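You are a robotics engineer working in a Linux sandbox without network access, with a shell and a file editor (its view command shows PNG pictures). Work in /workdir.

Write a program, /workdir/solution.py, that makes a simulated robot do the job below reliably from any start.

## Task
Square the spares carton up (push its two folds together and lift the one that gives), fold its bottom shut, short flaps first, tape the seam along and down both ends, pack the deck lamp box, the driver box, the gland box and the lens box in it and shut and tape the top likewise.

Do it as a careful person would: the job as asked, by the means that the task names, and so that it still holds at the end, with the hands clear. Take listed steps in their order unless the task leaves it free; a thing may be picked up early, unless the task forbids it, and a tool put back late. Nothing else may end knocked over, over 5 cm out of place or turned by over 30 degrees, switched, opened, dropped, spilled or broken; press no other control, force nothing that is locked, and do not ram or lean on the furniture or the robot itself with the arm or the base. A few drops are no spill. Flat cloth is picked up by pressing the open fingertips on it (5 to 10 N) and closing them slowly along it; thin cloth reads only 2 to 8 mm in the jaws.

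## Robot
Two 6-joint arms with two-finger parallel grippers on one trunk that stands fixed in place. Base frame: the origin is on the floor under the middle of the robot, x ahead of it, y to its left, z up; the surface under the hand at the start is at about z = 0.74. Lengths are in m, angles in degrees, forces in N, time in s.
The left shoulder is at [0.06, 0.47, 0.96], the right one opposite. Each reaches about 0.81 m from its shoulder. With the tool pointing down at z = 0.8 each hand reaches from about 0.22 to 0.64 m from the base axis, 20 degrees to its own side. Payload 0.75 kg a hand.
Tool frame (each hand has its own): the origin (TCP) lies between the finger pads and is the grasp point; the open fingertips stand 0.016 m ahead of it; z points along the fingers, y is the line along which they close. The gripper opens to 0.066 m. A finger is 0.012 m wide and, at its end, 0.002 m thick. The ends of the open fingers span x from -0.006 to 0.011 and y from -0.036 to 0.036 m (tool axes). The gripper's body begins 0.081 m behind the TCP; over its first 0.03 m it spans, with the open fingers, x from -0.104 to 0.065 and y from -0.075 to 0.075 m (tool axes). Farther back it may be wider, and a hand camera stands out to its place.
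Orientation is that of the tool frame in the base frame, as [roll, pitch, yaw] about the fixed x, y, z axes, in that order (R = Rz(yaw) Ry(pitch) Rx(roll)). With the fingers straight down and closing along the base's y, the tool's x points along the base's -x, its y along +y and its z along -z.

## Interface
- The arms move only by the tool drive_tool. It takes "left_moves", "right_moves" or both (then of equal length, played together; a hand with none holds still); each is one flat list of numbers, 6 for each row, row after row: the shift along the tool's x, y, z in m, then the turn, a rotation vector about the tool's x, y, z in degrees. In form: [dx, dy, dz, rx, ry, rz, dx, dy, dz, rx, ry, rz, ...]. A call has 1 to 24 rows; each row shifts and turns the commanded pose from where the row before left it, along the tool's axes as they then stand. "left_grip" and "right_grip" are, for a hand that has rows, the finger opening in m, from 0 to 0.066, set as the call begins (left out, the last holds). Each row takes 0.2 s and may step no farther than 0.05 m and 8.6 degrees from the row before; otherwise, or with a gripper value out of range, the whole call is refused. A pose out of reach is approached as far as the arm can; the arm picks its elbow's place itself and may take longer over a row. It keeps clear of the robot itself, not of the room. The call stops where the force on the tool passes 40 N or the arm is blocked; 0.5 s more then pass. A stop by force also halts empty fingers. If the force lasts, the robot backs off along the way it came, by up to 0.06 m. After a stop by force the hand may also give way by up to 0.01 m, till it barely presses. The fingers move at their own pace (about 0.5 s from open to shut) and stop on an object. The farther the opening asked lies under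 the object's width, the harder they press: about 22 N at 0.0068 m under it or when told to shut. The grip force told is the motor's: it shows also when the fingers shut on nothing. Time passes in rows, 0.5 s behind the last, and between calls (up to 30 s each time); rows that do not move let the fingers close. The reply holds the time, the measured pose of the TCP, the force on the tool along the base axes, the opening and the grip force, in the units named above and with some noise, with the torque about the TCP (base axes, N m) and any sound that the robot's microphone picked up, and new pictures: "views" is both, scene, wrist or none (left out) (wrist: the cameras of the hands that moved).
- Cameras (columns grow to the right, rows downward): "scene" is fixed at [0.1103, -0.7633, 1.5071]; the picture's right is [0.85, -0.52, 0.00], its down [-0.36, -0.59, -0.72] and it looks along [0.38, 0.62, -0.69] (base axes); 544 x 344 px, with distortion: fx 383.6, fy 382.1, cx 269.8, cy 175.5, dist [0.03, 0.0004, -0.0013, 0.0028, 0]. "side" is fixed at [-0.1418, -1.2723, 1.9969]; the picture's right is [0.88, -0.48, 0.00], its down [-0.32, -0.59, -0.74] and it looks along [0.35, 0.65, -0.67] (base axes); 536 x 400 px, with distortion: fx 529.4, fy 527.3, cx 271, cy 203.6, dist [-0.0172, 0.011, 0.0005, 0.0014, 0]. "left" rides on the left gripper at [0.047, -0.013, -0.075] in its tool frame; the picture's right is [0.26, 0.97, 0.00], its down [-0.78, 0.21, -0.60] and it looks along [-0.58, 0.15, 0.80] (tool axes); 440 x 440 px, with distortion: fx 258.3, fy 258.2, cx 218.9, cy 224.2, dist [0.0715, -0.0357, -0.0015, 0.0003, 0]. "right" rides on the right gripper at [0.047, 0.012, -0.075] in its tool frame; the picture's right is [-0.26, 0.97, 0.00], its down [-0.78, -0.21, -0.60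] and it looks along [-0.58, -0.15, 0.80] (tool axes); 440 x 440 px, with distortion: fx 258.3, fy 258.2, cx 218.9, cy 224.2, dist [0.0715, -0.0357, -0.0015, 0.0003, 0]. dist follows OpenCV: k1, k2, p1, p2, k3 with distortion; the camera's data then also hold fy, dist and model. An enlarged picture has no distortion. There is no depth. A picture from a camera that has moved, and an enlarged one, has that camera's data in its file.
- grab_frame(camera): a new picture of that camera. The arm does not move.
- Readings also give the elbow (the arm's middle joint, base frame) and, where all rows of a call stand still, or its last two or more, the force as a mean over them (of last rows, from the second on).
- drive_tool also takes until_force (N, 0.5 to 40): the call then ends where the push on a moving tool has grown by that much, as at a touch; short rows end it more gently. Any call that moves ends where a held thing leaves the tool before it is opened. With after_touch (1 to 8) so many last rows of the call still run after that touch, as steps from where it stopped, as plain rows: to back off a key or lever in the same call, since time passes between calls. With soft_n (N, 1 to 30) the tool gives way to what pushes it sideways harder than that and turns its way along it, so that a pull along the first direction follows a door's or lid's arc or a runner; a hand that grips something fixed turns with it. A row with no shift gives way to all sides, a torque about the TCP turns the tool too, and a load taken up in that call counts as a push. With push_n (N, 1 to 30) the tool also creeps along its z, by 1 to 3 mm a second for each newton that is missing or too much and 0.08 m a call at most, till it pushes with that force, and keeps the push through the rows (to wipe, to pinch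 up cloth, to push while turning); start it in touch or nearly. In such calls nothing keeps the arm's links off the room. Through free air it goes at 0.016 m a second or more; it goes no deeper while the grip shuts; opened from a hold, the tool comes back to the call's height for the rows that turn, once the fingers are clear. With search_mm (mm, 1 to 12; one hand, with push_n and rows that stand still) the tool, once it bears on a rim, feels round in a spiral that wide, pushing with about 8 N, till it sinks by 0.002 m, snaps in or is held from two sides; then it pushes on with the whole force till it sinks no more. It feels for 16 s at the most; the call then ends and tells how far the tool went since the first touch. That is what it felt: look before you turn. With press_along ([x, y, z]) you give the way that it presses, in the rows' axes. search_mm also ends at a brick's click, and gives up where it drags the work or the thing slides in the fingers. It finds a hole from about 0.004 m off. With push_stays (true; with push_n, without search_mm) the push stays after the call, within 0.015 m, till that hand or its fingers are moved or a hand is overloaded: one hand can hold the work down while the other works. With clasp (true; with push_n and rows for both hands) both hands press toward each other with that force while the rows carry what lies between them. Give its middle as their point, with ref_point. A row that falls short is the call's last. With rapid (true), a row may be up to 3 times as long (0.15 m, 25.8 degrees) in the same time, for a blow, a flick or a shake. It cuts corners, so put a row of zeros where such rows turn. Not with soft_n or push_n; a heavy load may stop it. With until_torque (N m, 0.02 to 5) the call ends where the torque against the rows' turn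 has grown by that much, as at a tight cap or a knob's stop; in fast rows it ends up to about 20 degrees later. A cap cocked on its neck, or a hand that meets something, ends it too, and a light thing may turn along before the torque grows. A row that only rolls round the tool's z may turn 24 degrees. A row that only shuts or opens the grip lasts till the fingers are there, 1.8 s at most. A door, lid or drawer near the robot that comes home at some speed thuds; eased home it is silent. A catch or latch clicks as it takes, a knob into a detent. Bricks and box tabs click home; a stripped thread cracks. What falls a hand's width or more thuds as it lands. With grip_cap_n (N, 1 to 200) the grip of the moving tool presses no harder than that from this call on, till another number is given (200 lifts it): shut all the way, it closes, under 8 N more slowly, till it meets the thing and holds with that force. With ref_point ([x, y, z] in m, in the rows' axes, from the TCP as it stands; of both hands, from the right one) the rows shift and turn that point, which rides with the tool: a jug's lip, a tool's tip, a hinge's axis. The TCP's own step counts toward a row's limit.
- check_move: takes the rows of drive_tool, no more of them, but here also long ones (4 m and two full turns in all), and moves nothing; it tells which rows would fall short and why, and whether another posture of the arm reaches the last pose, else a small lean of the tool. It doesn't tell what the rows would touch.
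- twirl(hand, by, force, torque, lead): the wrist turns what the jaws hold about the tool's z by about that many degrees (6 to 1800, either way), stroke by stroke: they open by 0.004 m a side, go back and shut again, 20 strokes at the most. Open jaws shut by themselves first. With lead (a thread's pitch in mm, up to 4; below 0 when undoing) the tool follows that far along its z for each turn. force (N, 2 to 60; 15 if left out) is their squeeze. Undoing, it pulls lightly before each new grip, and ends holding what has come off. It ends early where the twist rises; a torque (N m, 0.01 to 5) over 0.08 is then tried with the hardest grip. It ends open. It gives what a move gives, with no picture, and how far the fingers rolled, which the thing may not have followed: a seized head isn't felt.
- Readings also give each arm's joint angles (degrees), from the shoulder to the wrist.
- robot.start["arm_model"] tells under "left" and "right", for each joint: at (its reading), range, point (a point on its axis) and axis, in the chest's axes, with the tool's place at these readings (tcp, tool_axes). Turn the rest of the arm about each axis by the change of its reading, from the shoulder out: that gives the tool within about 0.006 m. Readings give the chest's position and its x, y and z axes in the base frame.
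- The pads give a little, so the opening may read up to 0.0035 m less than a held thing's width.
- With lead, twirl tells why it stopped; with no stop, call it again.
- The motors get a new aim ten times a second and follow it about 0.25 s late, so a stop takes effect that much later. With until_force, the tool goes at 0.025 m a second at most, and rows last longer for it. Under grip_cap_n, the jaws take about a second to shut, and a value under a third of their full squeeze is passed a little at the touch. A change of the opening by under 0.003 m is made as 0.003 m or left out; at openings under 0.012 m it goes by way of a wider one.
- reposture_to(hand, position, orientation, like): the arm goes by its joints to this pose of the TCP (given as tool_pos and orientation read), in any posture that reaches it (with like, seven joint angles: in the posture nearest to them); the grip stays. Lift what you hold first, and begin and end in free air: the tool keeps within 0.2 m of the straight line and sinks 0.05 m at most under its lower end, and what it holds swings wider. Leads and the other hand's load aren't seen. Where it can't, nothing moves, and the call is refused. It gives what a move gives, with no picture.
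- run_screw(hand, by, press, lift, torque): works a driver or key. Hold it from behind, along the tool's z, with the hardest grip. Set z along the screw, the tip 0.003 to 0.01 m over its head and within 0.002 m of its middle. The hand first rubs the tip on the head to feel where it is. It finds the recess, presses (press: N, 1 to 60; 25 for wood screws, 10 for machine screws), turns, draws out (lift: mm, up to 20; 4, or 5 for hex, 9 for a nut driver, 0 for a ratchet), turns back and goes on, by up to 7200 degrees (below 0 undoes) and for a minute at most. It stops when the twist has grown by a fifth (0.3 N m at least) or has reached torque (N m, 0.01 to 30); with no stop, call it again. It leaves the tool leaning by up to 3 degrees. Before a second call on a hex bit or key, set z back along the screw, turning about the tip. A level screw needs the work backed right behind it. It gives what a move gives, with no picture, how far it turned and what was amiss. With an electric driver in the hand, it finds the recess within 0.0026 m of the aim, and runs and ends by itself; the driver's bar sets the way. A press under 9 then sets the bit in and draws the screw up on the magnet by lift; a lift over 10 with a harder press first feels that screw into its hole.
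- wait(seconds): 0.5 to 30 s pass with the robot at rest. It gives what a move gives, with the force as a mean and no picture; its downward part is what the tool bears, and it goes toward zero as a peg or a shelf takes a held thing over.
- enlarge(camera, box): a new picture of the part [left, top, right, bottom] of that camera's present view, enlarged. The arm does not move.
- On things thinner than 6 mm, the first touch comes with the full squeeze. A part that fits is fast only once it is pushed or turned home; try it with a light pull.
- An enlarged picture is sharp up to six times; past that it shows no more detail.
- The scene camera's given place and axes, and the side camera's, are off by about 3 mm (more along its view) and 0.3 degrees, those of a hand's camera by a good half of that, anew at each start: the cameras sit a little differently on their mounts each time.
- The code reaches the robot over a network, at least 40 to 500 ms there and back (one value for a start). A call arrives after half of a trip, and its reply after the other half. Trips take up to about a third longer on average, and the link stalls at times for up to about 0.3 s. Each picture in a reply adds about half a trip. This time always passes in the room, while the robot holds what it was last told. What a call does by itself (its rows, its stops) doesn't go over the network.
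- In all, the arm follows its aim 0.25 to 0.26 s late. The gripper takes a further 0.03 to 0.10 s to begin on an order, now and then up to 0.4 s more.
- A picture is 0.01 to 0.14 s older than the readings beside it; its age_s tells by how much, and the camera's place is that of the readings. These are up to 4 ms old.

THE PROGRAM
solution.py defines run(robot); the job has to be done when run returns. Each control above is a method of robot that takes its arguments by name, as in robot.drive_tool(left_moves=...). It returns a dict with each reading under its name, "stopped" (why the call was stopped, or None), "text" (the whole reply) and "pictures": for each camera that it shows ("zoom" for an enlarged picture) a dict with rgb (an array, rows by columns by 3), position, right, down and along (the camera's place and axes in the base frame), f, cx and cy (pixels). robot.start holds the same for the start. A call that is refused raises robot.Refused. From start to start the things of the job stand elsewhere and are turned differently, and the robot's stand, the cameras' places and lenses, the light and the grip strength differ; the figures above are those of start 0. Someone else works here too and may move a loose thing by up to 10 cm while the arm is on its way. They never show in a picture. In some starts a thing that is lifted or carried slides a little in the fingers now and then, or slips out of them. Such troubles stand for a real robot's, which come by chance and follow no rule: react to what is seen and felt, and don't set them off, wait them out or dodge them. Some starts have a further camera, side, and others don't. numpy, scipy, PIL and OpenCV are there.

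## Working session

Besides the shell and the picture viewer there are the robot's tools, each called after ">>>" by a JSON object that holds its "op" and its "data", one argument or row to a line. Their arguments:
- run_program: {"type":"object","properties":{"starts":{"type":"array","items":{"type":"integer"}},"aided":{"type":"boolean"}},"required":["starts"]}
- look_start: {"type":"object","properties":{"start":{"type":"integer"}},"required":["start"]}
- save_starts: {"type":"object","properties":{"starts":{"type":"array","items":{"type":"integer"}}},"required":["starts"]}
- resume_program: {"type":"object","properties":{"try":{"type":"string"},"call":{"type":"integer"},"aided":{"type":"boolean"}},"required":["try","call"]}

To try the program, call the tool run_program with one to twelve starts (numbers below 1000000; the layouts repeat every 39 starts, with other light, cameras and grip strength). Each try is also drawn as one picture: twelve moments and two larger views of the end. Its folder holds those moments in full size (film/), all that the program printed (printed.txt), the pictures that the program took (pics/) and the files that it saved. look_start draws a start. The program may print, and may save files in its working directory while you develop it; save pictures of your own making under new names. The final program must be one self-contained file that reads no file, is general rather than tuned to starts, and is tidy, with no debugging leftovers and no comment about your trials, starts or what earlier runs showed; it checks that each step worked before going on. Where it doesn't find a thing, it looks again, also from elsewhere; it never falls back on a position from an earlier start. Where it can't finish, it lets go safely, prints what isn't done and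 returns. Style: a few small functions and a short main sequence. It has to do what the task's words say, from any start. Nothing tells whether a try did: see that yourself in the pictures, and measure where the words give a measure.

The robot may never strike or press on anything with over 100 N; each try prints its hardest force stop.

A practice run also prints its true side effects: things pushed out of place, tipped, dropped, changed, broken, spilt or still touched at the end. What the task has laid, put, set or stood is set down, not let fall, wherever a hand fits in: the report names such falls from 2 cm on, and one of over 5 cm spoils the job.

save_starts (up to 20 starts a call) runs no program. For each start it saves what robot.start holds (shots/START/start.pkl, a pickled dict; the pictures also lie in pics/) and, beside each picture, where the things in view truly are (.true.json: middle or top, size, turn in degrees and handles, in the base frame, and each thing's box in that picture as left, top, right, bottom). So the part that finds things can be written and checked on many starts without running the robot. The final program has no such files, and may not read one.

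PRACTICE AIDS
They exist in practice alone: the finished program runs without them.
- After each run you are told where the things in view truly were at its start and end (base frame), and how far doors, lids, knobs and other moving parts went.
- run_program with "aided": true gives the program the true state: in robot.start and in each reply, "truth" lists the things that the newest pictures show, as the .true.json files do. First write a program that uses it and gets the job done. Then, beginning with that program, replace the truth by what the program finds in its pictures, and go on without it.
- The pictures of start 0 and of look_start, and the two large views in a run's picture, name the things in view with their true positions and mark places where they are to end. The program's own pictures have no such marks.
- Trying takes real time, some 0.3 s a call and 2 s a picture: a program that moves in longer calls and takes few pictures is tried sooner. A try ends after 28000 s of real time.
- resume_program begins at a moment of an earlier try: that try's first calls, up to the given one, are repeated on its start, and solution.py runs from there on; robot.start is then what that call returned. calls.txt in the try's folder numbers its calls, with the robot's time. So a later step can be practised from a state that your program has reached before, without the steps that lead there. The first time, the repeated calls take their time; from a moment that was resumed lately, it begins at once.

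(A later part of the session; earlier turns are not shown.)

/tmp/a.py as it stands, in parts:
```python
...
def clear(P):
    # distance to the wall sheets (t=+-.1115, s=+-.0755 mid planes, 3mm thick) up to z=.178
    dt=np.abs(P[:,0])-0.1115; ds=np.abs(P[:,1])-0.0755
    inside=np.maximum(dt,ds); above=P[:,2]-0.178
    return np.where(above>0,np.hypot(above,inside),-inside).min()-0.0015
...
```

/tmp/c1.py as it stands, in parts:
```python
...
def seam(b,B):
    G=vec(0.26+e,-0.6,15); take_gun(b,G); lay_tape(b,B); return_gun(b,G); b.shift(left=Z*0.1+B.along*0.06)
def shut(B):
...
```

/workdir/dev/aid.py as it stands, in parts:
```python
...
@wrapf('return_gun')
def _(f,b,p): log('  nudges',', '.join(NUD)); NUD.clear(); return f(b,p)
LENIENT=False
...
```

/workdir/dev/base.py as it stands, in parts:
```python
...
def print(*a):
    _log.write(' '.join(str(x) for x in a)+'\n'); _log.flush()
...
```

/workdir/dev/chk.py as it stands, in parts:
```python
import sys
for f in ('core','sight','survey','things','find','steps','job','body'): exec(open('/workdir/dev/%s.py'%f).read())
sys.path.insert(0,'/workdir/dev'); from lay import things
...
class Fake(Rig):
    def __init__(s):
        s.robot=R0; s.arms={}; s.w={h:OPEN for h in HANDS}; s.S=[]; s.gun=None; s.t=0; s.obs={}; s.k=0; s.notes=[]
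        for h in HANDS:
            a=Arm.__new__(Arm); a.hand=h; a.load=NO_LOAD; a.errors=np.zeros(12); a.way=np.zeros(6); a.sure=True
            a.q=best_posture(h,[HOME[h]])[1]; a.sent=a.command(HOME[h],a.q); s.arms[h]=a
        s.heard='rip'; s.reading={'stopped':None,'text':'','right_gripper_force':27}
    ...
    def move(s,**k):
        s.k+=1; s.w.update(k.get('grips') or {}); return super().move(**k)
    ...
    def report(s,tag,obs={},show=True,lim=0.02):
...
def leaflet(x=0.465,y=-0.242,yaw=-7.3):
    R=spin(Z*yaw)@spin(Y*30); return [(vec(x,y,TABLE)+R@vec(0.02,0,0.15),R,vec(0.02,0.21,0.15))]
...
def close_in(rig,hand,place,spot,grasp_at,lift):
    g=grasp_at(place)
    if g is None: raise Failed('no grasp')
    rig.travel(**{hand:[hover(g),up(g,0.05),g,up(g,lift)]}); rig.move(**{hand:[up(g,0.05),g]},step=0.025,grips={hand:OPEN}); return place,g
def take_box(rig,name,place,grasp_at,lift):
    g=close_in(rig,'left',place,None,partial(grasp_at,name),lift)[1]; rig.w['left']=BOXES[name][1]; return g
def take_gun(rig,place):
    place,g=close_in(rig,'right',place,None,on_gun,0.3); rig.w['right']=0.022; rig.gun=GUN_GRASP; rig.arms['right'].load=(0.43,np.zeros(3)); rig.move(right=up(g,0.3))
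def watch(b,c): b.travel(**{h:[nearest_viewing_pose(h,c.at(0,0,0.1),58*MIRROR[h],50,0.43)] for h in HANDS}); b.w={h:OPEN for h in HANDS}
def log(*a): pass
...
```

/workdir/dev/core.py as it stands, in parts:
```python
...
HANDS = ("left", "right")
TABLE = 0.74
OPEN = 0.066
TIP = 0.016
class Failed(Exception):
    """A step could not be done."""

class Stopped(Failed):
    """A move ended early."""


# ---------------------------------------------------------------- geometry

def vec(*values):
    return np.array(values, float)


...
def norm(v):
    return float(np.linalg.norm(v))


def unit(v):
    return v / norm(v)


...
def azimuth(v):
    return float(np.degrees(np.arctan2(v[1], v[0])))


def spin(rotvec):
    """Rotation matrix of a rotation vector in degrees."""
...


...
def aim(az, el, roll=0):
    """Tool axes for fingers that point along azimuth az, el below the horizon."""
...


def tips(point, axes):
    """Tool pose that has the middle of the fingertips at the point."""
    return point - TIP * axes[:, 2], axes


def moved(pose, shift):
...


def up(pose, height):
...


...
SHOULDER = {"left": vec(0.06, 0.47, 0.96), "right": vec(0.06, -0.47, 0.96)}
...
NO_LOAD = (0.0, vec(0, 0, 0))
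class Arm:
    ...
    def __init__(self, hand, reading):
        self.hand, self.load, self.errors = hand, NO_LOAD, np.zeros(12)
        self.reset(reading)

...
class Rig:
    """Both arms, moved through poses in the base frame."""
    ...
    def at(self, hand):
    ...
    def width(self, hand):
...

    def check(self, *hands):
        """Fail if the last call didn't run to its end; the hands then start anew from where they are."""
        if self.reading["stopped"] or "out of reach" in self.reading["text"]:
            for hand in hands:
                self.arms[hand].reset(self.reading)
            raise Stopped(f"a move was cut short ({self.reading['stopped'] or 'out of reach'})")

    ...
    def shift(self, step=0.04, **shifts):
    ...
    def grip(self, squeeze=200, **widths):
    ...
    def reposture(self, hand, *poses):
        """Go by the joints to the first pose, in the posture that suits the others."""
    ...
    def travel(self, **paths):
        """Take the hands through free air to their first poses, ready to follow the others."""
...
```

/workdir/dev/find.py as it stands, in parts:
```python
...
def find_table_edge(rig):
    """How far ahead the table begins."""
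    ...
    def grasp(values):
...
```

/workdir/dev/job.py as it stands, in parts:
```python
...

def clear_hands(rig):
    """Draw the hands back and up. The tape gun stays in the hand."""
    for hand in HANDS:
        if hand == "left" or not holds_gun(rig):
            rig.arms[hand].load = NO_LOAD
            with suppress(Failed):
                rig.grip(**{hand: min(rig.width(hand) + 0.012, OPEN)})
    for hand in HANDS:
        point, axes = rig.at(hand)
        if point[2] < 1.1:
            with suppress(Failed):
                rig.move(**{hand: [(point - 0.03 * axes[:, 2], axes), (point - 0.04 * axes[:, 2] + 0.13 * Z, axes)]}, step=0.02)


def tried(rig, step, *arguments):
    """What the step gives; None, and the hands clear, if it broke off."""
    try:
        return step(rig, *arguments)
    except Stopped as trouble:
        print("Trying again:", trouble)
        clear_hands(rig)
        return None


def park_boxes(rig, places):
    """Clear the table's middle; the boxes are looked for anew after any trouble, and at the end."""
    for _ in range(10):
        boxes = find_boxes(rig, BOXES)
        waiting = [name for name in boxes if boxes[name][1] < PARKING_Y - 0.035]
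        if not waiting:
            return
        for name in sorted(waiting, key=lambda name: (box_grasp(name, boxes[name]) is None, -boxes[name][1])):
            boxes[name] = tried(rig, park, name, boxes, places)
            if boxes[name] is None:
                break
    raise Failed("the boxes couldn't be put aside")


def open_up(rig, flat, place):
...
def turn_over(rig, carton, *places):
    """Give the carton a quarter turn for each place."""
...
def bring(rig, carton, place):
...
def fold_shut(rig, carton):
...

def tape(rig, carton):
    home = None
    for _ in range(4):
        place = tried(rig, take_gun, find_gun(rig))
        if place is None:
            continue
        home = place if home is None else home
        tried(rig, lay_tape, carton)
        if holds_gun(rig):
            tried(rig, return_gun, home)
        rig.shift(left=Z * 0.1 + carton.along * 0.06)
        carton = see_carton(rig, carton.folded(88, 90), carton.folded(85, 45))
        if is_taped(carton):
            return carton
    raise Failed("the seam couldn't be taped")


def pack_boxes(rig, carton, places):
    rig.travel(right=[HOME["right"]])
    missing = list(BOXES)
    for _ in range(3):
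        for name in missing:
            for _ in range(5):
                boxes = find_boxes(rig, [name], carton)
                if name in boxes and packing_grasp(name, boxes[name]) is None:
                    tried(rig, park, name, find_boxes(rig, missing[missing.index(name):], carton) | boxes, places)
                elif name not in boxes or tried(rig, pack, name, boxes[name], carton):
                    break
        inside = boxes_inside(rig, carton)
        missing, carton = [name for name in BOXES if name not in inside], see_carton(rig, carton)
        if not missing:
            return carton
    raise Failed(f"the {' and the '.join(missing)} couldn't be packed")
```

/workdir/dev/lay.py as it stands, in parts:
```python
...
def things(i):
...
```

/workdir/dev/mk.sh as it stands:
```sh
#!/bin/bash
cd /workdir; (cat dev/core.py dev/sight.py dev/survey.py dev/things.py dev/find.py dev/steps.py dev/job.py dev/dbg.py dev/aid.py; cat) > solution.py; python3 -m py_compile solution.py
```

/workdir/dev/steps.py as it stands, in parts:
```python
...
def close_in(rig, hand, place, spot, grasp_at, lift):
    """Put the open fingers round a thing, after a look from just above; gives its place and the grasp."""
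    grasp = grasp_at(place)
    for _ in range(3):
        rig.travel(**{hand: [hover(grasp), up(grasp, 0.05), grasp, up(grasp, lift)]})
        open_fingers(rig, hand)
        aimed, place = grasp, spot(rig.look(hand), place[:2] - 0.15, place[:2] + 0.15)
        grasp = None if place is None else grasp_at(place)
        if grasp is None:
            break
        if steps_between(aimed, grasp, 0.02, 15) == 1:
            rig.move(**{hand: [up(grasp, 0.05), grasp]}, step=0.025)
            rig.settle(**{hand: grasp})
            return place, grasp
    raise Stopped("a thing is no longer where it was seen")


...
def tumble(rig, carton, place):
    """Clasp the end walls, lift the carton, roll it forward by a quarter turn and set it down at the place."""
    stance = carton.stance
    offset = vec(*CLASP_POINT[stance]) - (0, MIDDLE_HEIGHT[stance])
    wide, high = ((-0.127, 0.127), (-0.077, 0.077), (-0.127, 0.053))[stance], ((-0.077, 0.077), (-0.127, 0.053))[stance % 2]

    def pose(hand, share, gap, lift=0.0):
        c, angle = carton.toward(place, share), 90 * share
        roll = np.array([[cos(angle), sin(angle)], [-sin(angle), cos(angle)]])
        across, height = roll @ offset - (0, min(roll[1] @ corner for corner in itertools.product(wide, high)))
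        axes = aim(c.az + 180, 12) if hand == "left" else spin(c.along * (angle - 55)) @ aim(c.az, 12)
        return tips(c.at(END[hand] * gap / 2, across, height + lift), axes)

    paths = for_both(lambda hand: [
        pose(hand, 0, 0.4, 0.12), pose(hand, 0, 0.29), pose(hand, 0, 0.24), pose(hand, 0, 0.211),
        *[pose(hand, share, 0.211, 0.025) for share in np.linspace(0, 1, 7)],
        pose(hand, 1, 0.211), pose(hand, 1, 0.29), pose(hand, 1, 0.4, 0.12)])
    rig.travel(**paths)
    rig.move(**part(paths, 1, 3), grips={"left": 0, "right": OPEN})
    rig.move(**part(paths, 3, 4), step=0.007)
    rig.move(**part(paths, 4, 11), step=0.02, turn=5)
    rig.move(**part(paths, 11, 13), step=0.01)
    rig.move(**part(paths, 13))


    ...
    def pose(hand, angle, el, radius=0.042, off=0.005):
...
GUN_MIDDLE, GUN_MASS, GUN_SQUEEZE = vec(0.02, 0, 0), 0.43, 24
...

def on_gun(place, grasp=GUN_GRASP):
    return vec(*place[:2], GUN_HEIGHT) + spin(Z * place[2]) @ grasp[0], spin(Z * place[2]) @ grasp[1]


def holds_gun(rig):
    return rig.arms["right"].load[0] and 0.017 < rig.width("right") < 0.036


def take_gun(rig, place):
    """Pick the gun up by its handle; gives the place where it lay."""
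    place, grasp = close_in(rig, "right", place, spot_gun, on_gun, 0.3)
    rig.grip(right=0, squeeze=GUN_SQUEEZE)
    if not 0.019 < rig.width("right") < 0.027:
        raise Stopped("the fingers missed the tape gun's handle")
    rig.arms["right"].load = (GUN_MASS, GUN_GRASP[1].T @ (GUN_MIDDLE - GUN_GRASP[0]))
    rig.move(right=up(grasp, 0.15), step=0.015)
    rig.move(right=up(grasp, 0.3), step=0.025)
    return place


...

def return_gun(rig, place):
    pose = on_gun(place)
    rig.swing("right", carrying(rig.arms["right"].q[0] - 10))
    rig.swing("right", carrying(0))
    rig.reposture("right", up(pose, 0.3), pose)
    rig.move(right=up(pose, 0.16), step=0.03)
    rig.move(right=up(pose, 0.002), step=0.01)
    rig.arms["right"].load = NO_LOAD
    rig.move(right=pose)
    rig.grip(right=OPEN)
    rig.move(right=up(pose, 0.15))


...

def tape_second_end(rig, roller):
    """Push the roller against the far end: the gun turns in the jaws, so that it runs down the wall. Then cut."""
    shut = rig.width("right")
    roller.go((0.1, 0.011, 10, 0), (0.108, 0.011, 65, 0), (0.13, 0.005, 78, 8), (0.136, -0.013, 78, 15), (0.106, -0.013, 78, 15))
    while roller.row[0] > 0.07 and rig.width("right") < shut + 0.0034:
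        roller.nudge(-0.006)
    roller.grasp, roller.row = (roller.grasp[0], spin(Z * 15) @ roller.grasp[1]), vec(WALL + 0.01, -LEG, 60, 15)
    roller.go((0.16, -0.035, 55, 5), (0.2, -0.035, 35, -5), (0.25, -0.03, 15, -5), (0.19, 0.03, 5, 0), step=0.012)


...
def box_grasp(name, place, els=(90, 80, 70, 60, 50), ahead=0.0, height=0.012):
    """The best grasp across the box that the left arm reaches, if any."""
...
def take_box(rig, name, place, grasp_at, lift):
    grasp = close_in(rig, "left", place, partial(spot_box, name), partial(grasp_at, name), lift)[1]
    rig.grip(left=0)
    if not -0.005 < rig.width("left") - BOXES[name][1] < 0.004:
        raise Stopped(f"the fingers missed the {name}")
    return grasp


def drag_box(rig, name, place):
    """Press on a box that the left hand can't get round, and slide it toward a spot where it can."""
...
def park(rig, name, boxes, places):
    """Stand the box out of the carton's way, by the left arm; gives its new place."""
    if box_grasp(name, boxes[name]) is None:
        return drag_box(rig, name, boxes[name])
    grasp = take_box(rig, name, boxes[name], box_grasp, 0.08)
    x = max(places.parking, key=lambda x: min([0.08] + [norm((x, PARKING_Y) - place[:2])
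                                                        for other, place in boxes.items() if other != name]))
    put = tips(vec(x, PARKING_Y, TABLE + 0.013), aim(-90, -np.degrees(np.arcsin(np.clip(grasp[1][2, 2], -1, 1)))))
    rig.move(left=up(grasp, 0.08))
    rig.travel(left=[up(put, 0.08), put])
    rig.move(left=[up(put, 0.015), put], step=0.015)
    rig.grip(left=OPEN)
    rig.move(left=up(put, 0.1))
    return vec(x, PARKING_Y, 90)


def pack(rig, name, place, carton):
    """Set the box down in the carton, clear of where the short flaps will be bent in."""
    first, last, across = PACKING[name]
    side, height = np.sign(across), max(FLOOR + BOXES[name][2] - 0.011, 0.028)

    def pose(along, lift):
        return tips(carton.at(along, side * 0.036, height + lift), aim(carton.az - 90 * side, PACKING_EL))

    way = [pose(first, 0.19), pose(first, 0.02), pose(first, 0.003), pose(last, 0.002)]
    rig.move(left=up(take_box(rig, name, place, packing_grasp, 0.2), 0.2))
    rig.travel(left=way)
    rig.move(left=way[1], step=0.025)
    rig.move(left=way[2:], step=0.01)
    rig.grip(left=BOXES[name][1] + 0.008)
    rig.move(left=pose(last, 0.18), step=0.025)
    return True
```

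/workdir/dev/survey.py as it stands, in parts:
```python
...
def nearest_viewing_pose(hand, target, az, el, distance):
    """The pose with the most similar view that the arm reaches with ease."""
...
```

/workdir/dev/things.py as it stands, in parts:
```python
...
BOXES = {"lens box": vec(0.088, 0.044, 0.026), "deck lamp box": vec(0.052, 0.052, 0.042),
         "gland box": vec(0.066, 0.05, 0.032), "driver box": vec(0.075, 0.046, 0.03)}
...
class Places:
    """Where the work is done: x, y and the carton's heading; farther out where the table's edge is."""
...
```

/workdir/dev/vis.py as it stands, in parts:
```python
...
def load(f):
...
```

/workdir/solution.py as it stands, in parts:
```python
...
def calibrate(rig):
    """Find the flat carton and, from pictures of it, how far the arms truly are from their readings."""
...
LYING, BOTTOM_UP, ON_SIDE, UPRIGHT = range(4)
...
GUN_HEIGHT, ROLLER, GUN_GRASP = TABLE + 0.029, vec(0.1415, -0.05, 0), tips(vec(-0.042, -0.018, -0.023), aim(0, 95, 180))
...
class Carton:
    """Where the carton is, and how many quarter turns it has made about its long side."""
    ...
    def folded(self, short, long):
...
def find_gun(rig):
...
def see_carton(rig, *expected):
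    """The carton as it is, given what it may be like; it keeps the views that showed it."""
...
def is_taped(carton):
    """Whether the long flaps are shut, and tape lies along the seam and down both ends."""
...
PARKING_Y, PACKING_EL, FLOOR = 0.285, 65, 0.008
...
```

```bash
cd /workdir; python3 - <<'E'
def sub(f,a,b):
    s=open('dev/'+f).read(); assert a in s,(f,a); open('dev/'+f,'w').write(s.replace(a,b))
sub('steps.py','def pose(hand, share, gap, lift=0.0):','def pose(hand, share, gap, lift=0.0, el=12):')
sub('steps.py','aim(c.az, 12)','aim(c.az, el)')
sub('steps.py','0.4, 0.12)','0.4, 0.12, 25)')
sub('steps.py','''def take_gun(rig, place):''','''def lifted(grasp):
    """High over the grasp, and no farther out than the arm reaches there."""
    out = (grasp[0] - SHOULDER["right"]) * (1, 1, 0)
    return moved(grasp, 0.3 * Z - unit(out) * max(norm(out) - 0.43, 0))


def take_gun(rig, place):''')
sub('steps.py','spot_gun, on_gun, 0.3)','spot_gun, on_gun, 0.15)')
sub('steps.py','rig.move(right=up(grasp, 0.3), step=0.025)','rig.move(right=lifted(grasp), step=0.025)')
sub('steps.py','rig.reposture("right", up(pose, 0.3), pose)','rig.reposture("right", lifted(pose), up(pose, 0.16), pose)')
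sub('chk.py','on_gun,0.3)','on_gun,0.15)'); sub('chk.py','up(g,0.3)','lifted(g)')
E
cat > /tmp/c10.py <<'E'
exec(open('/workdir/dev/chk.py').read())
for s in range(int(sys.argv[1]),39,2):
    T=things(s)
    for n,t in T.items():
        if n in BOXES:
            pl=vec(*t['centre'][:2],t['yaw']+(90 if 'gland' in n else 0)); g=box_grasp(n,pl)
            if g is None:
                b=Fake(); b.travel(left=[nearest_viewing_pose('left',vec(0.36,0.15,TABLE),-50,62,0.48)]); b.S=[]
                tr=b.travel; L=[]
                b.travel=lambda **k:(L.append(k),tr(**k))[1]
                try: drag_box(b,n,pl)
                except Failed as e: print(s,n,pl,'FAIL'); continue
                (h,p),=L[0].items(); z=p[0][1][:,2]; end=p[4][0]+TIP*p[4][1][:,2]
                O={'leaf':leaflet(T['leaflet']['centre'][0]-0.095,T['leaflet']['centre'][1]+0.012,T['leaflet']['yaw']+90)} if 'leaflet' in T else {}
                b.notes=[]; b.report('%d %s %s %s el%.0f az%.0f then %s'%(s,n[:4],pl[:2],h,np.degrees(np.arcsin(-z[2])),azimuth(z),box_grasp(n,vec(*end[:2],pl[2])) is not None),O,lim=0.012)
            elif pl[0]<0.28: z=g[1][:,2]; print(s,n[:4],pl,'el%.0f az%.0f'%(np.degrees(np.arcsin(-z[2])),azimuth(z)))
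E
python3 /tmp/c10.py 0 > /tmp/o0 2>&1 & python3 /tmp/c10.py 1 > /tmp/o6 2>&1; wait; cat /tmp/o0 /tmp/o6 | sort -n | cut -c1-200
```

```text
1 glan [ 0.535 -0.132] right el70 az35 then True t14 
2 lens [ 0.535 -0.02 ] left el60 az-46 then True t12 l joint 6@3; Ltip-table 11@3
4 deck [ 0.239  0.1   -5.   ] el90 az175
4 lens [0.514 0.025] left el70 az-44 then True t12 l joint 12@3
5 driv [ 0.442 -0.151] right el70 az39 then True t13 
5 lens [0.565 0.036] left el60 az-41 then True t12 l joint 11@3; Ltip-table 11@3
6 lens [ 0.574 -0.011] left el50 az-43 then True t12 l joint 7@3; Ltip-table 10@3
7 lens [ 0.612 -0.073] right el60 az35 then False t14 r joint 8@3; Rtip-table 11@3
8 glan [  0.272   0.139 190.   ] el90 az10
10 lens [0.59  0.064] left el60 az-37 then True t12 l joint 11@3; Ltip-table 11@3
13 lens [0.658 0.187] left el60 az-25 then True t12 Ltip-table 11@3
14 driv [ 0.596 -0.051] right el60 az38 then True t14 r joint 7@3
15 driv [ 0.539 -0.014] left el60 az-45 then True t12 l joint 7@3
16 driv [ 0.544 -0.016] left el60 az-45 then True t12 l joint 6@3; l reach 10@2
17 driv [0.225 0.043] left el70 az-170 then True t13 
17 glan [0.235 0.212 3.   ] el90 az-177
17 lens [ 0.412 -0.08 ] right el70 az48 then True t14 
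19 glan [ 0.559 -0.107] right el70 az36 then True t14 r joint 10@3
20 glan [  0.279   0.043 -50.   ] el90 az-50
26 glan [ 0.232  0.228 14.   ] el80 az-166
27 deck [ 0.609 -0.085] right el60 az35 then True t14 r joint 12@3
27 driv [0.578 0.134] left el70 az-33 then True t12 
28 deck [ 0.541 -0.061] right el60 az40 then True t14 
29 lens [0.241 0.115] left el70 az-170 then True t13 
31 driv [ 0.559 -0.007] left el50 az-44 then True t12 l joint 11@3
32 lens [0.511 0.032] left el70 az-44 then True t12 
33 lens [0.545 0.029] left el60 az-42 then True t12 Ltip-table 11@3
34 deck [   0.269    0.015 -114.   ] el90 az-24
35 lens [0.571 0.034] left el60 az-40 then True t12 l joint 9@3; Ltip-table 11@3
36 deck [  0.241   0.052 103.   ] el90 az-167
38 deck [ 0.509 -0.122] right el70 az37 then True t14 
38 glan [0.22 0.06] left el60 az-170 then True t13 
38 lens [ 0.546 -0.049] right el60 az40 then True t14 r joint 10@3; Rtip-table 11@3
```

```bash
cd /workdir; python3 - <<'E'
def sub(f,a,b):
    s=open('dev/'+f).read(); assert a in s,(f,a); open('dev/'+f,'w').write(s.replace(a,b))
sub('core.py','''class Stopped(Failed):
    """A move ended early."""


''','')
for f in ('core','find','steps','job','aid','chk'):
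    s=open('dev/%s.py'%f).read(); open('dev/%s.py'%f,'w').write(s.replace('Stopped','Failed'))
sub('core.py','''        self.hand, self.load, self.errors = hand, NO_LOAD, np.zeros(12)
''','''        self.hand, self.errors = hand, np.zeros(12)
        self.load, self.taken_from = NO_LOAD, None
''')
sub('core.py','''    def check(self, *hands):''','''    def holds(self, hand):
        return self.arms[hand].taken_from is not None and self.width(hand) > 0.015

    def release(self, hand, width=OPEN):
        self.arms[hand].load, self.arms[hand].taken_from = NO_LOAD, None
        self.grip(**{hand: width})

    def check(self, *hands):''')
sub('chk.py',"a.load=NO_LOAD;","a.load=NO_LOAD; a.taken_from=None;")
sub('chk.py',"rig.gun=GUN_GRASP; rig.arms","rig.gun=GUN_GRASP; rig.arms['right'].taken_from=g; rig.arms")
sub('steps.py','''def holds_gun(rig):
    return rig.arms["right"].load[0] and 0.017 < rig.width("right") < 0.036


''','')
sub('steps.py','''def take_gun(rig, place):
    """Pick the gun up by its handle; gives the place where it lay."""
    place, grasp = close_in(rig, "right", place, spot_gun, on_gun, 0.15)
''','''def take_gun(rig, home):
    """Pick the gun up by its handle; gives the pose in which it is to be put back."""
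    grasp = close_in(rig, "right", find_gun(rig), spot_gun, on_gun, 0.15)
''')
sub('steps.py','''    rig.arms["right"].load = (GUN_MASS, GUN_GRASP[1].T @ (GUN_MIDDLE - GUN_GRASP[0]))
    rig.move(right=up(grasp, 0.15), step=0.015)
    rig.move(right=lifted(grasp), step=0.025)
    return place
''','''    arm = rig.arms["right"]
    arm.load, arm.taken_from = (GUN_MASS, GUN_GRASP[1].T @ (GUN_MIDDLE - GUN_GRASP[0])), home or grasp
    rig.move(right=up(grasp, 0.15), step=0.015)
    rig.move(right=lifted(grasp), step=0.025)
    return home or grasp
''')
sub('steps.py','''def return_gun(rig, place):
    pose = on_gun(place)
''','''def return_gun(rig):
    pose = rig.arms["right"].taken_from
''')
sub('steps.py','''    rig.move(right=pose)
    rig.grip(right=OPEN)
''','''    rig.move(right=pose)
    rig.release("right")
''')
sub('steps.py','''def on_gun(place, grasp=GUN_GRASP):
    return vec(*place[:2], GUN_HEIGHT) + spin(Z * place[2]) @ grasp[0], spin(Z * place[2]) @ grasp[1]''','''def on_gun(place):
    return vec(*place[:2], GUN_HEIGHT) + spin(Z * place[2]) @ GUN_GRASP[0], spin(Z * place[2]) @ GUN_GRASP[1]''')
sub('steps.py','''    tape_second_end(rig, roller)
''','''    tape_second_end(rig, roller)
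    return_gun(rig)
    rig.shift(left=0.1 * Z + 0.06 * carton.along)
''')
sub('steps.py','after a look from just above; gives its place and the grasp."""','after a look from just above; gives the grasp."""')
sub('steps.py','            return place, grasp\n','            return grasp\n')
sub('steps.py','''partial(grasp_at, name), lift)[1]''','''partial(grasp_at, name), lift)''')
sub('steps.py','''        raise Failed(f"the fingers missed the {name}")
    return grasp
''','''        raise Failed(f"the fingers missed the {name}")
    rig.arms["left"].taken_from = grasp
    rig.move(left=up(grasp, lift))
    return grasp


def set_box_down(rig, pose):
    rig.travel(left=[up(pose, 0.08), pose])
    rig.move(left=[up(pose, 0.015), up(pose, 0.001)], step=0.015)
    rig.release("left")
    rig.move(left=up(pose, 0.1))
''')
sub('steps.py','''    put = tips(vec(x, PARKING_Y, TABLE + 0.013), aim(-90, -np.degrees(np.arcsin(np.clip(grasp[1][2, 2], -1, 1)))))
    rig.move(left=up(grasp, 0.08))
    rig.travel(left=[up(put, 0.08), put])
    rig.move(left=[up(put, 0.015), put], step=0.015)
    rig.grip(left=OPEN)
    rig.move(left=up(put, 0.1))
''','''    el = np.degrees(np.arcsin(min(-grasp[1][2, 2], 1)))
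    set_box_down(rig, tips(vec(x, PARKING_Y, TABLE + 0.012), aim(-90, el)))
''')
sub('steps.py','rig.move(left=up(take_box(rig, name, place, packing_grasp, 0.2), 0.2))','take_box(rig, name, place, packing_grasp, 0.2)')
sub('steps.py','rig.grip(left=BOXES[name][1] + 0.008)','rig.release("left", BOXES[name][1] + 0.008)')
s=open('dev/job.py').read()
i=s.index('def clear_hands'); j=s.index('def park_boxes')
s=s[:i]+'''def clear_hands(rig):
    """Draw the hands back and up, and put what they still hold back where it was taken from."""
    for hand in HANDS:
        with suppress(Failed):
            if not rig.holds(hand):
                rig.release(hand, min(rig.width(hand) + 0.012, OPEN))
    for hand in HANDS:
        point, axes = rig.at(hand)
        with suppress(Failed):
            if point[2] < 1.05:
                back = (point - 0.03 * axes[:, 2], axes)
                rig.move(**{hand: [back, up(back, 0.15)]}, step=0.02)
    if rig.holds("left"):
        set_box_down(rig, rig.arms["left"].taken_from)
    if rig.holds("right"):
        return_gun(rig)


def tried(rig, step, *arguments):
    """What the step gives; None, and the hands clear, if it broke off."""
    try:
        return step(rig, *arguments)
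    except Failed as trouble:
        print(f"Broke off: {trouble}.")
        clear_hands(rig)
        return None


'''+s[j:]
i=s.index('def tape('); j=s.index('def pack_boxes')
s=s[:i]+'''def tape(rig, carton):
    home = None
    for _ in range(4):
        home = tried(rig, take_gun, home) or home
        if rig.holds("right"):
            tried(rig, lay_tape, carton)
            carton = see_carton(rig, carton.folded(88, 90), carton.folded(85, 45))
            if is_taped(carton):
                return carton
    raise Failed("the seam couldn't be taped")


'''+s[j:]
open('dev/job.py','w').write(s)
open('dev/main.py','w').write('''

PARTS = ("squaring the carton up", "shutting its bottom", "taping its bottom", "packing the boxes",
         "shutting its top", "taping its top")


def job(rig):
    """The whole job; yields after each of its parts."""
    flat = Carton(LYING, *calibrate(rig) + (0, 0, 90))
    places = Places(find_table_edge(rig))
    park_boxes(rig, places)
    yield (carton := open_up(rig, flat, places.squaring))
    carton = turn_over(rig, carton, places.bottom_up)
    yield (carton := fold_shut(rig, bring(rig, carton, places.taping)))
    yield (carton := tape(rig, carton))
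    carton = turn_over(rig, carton, places.on_side, places.upright)
    yield (carton := pack_boxes(rig, bring(rig, carton, places.packing), places))
    yield (carton := fold_shut(rig, bring(rig, carton, places.taping)))
    yield tape(rig, carton)


def run(robot):
    rig, done = Rig(robot), 0
    try:
        for done, _ in enumerate(job(rig), 1):
            print(f"Done: {PARTS[done - 1]}.")
    except (Failed, robot.Refused) as trouble:
        print(f"Gave up: {trouble}. Not done: {', '.join(PARTS[done:])}.")
        with suppress(Failed, robot.Refused):
            clear_hands(rig)
''')
sub('aid.py',"def _(f,b,p): log('  nudges',', '.join(NUD)); NUD.clear(); return f(b,p)","def _(f,b): log('  nudges',', '.join(NUD)); NUD.clear(); return f(b)")
sub('chk.py',"step=0.025,grips={hand:OPEN}); return place,g","step=0.025,grips={hand:OPEN}); return g")
sub('chk.py',"lift)[1]; rig.w['left']=BOXES[name][1]; return g","lift); rig.w['left']=BOXES[name][1]; rig.move(left=up(g,lift)); return g")
sub('chk.py',"place,g=close_in","g=close_in")
E
sed -i 's/; return_gun(b,G); b.shift(left=Z\*0.1+B.along\*0.06)//' /tmp/c1.py; python3 /tmp/c1.py 0.25 | grep -v "^watch" | cut -c1-150; (echo "LENIENT=True"; echo "def run(robot): stages(robot,*ALL)") | dev/mk.sh; python3 -m pyflakes solution.py 2>&1 | grep -v redefin | head
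```

```text
square     t30 Ltip-table -6@6; Lhand-boxes 7@7; Rtip-table -7@3
tumble     t19 Lhand-boxes 9@3 jump r k1 
slide      t11 
short      t17 Lhand-c 3@3; Rhand-c 3@3
long       t15 Ltip-c 5@3; Rtip-c 6@3
tape       t106 Rtip-table 5@2; gun-table -3@36 jump r k1  jump r k4  jump r k5  jump r k32  jump r k33  jump r k34 
tumble     t20  jump r k1 
tumble     t19 l joint 10@6; Lhand-boxes 11@6 jump r k1 
slide      t11 
pack       t21 Ltip-table 10@4; Lhand-wall 5@8; Lhand-flap -3@8
pack       t20 Lhand-wall 10@7; Lhand-flap 5@7
pack       t20 Lhand-wall 5@7; Lhand-flap -2@7
pack       t22 Lhand-wall 3@7; Lhand-flap -3@7
inside [-0.097  0.167  0.396]
inside [-0.142  0.051  0.414]
inside [-0.037  0.203  0.389]
slide      t12 
short      t17 Lhand-c 3@3; Rhand-c 3@3
long       t15 Ltip-c 5@3; Rtip-c 6@3
tape       t105 l joint 10@21; Rtip-table 5@2; Rhand-platform 6@24; gun-table -3@36 jump r k1  jump r k4  jump r k5  jump r k32  jump r k33  jump r k3
python3.13: No module named pyflakes
```

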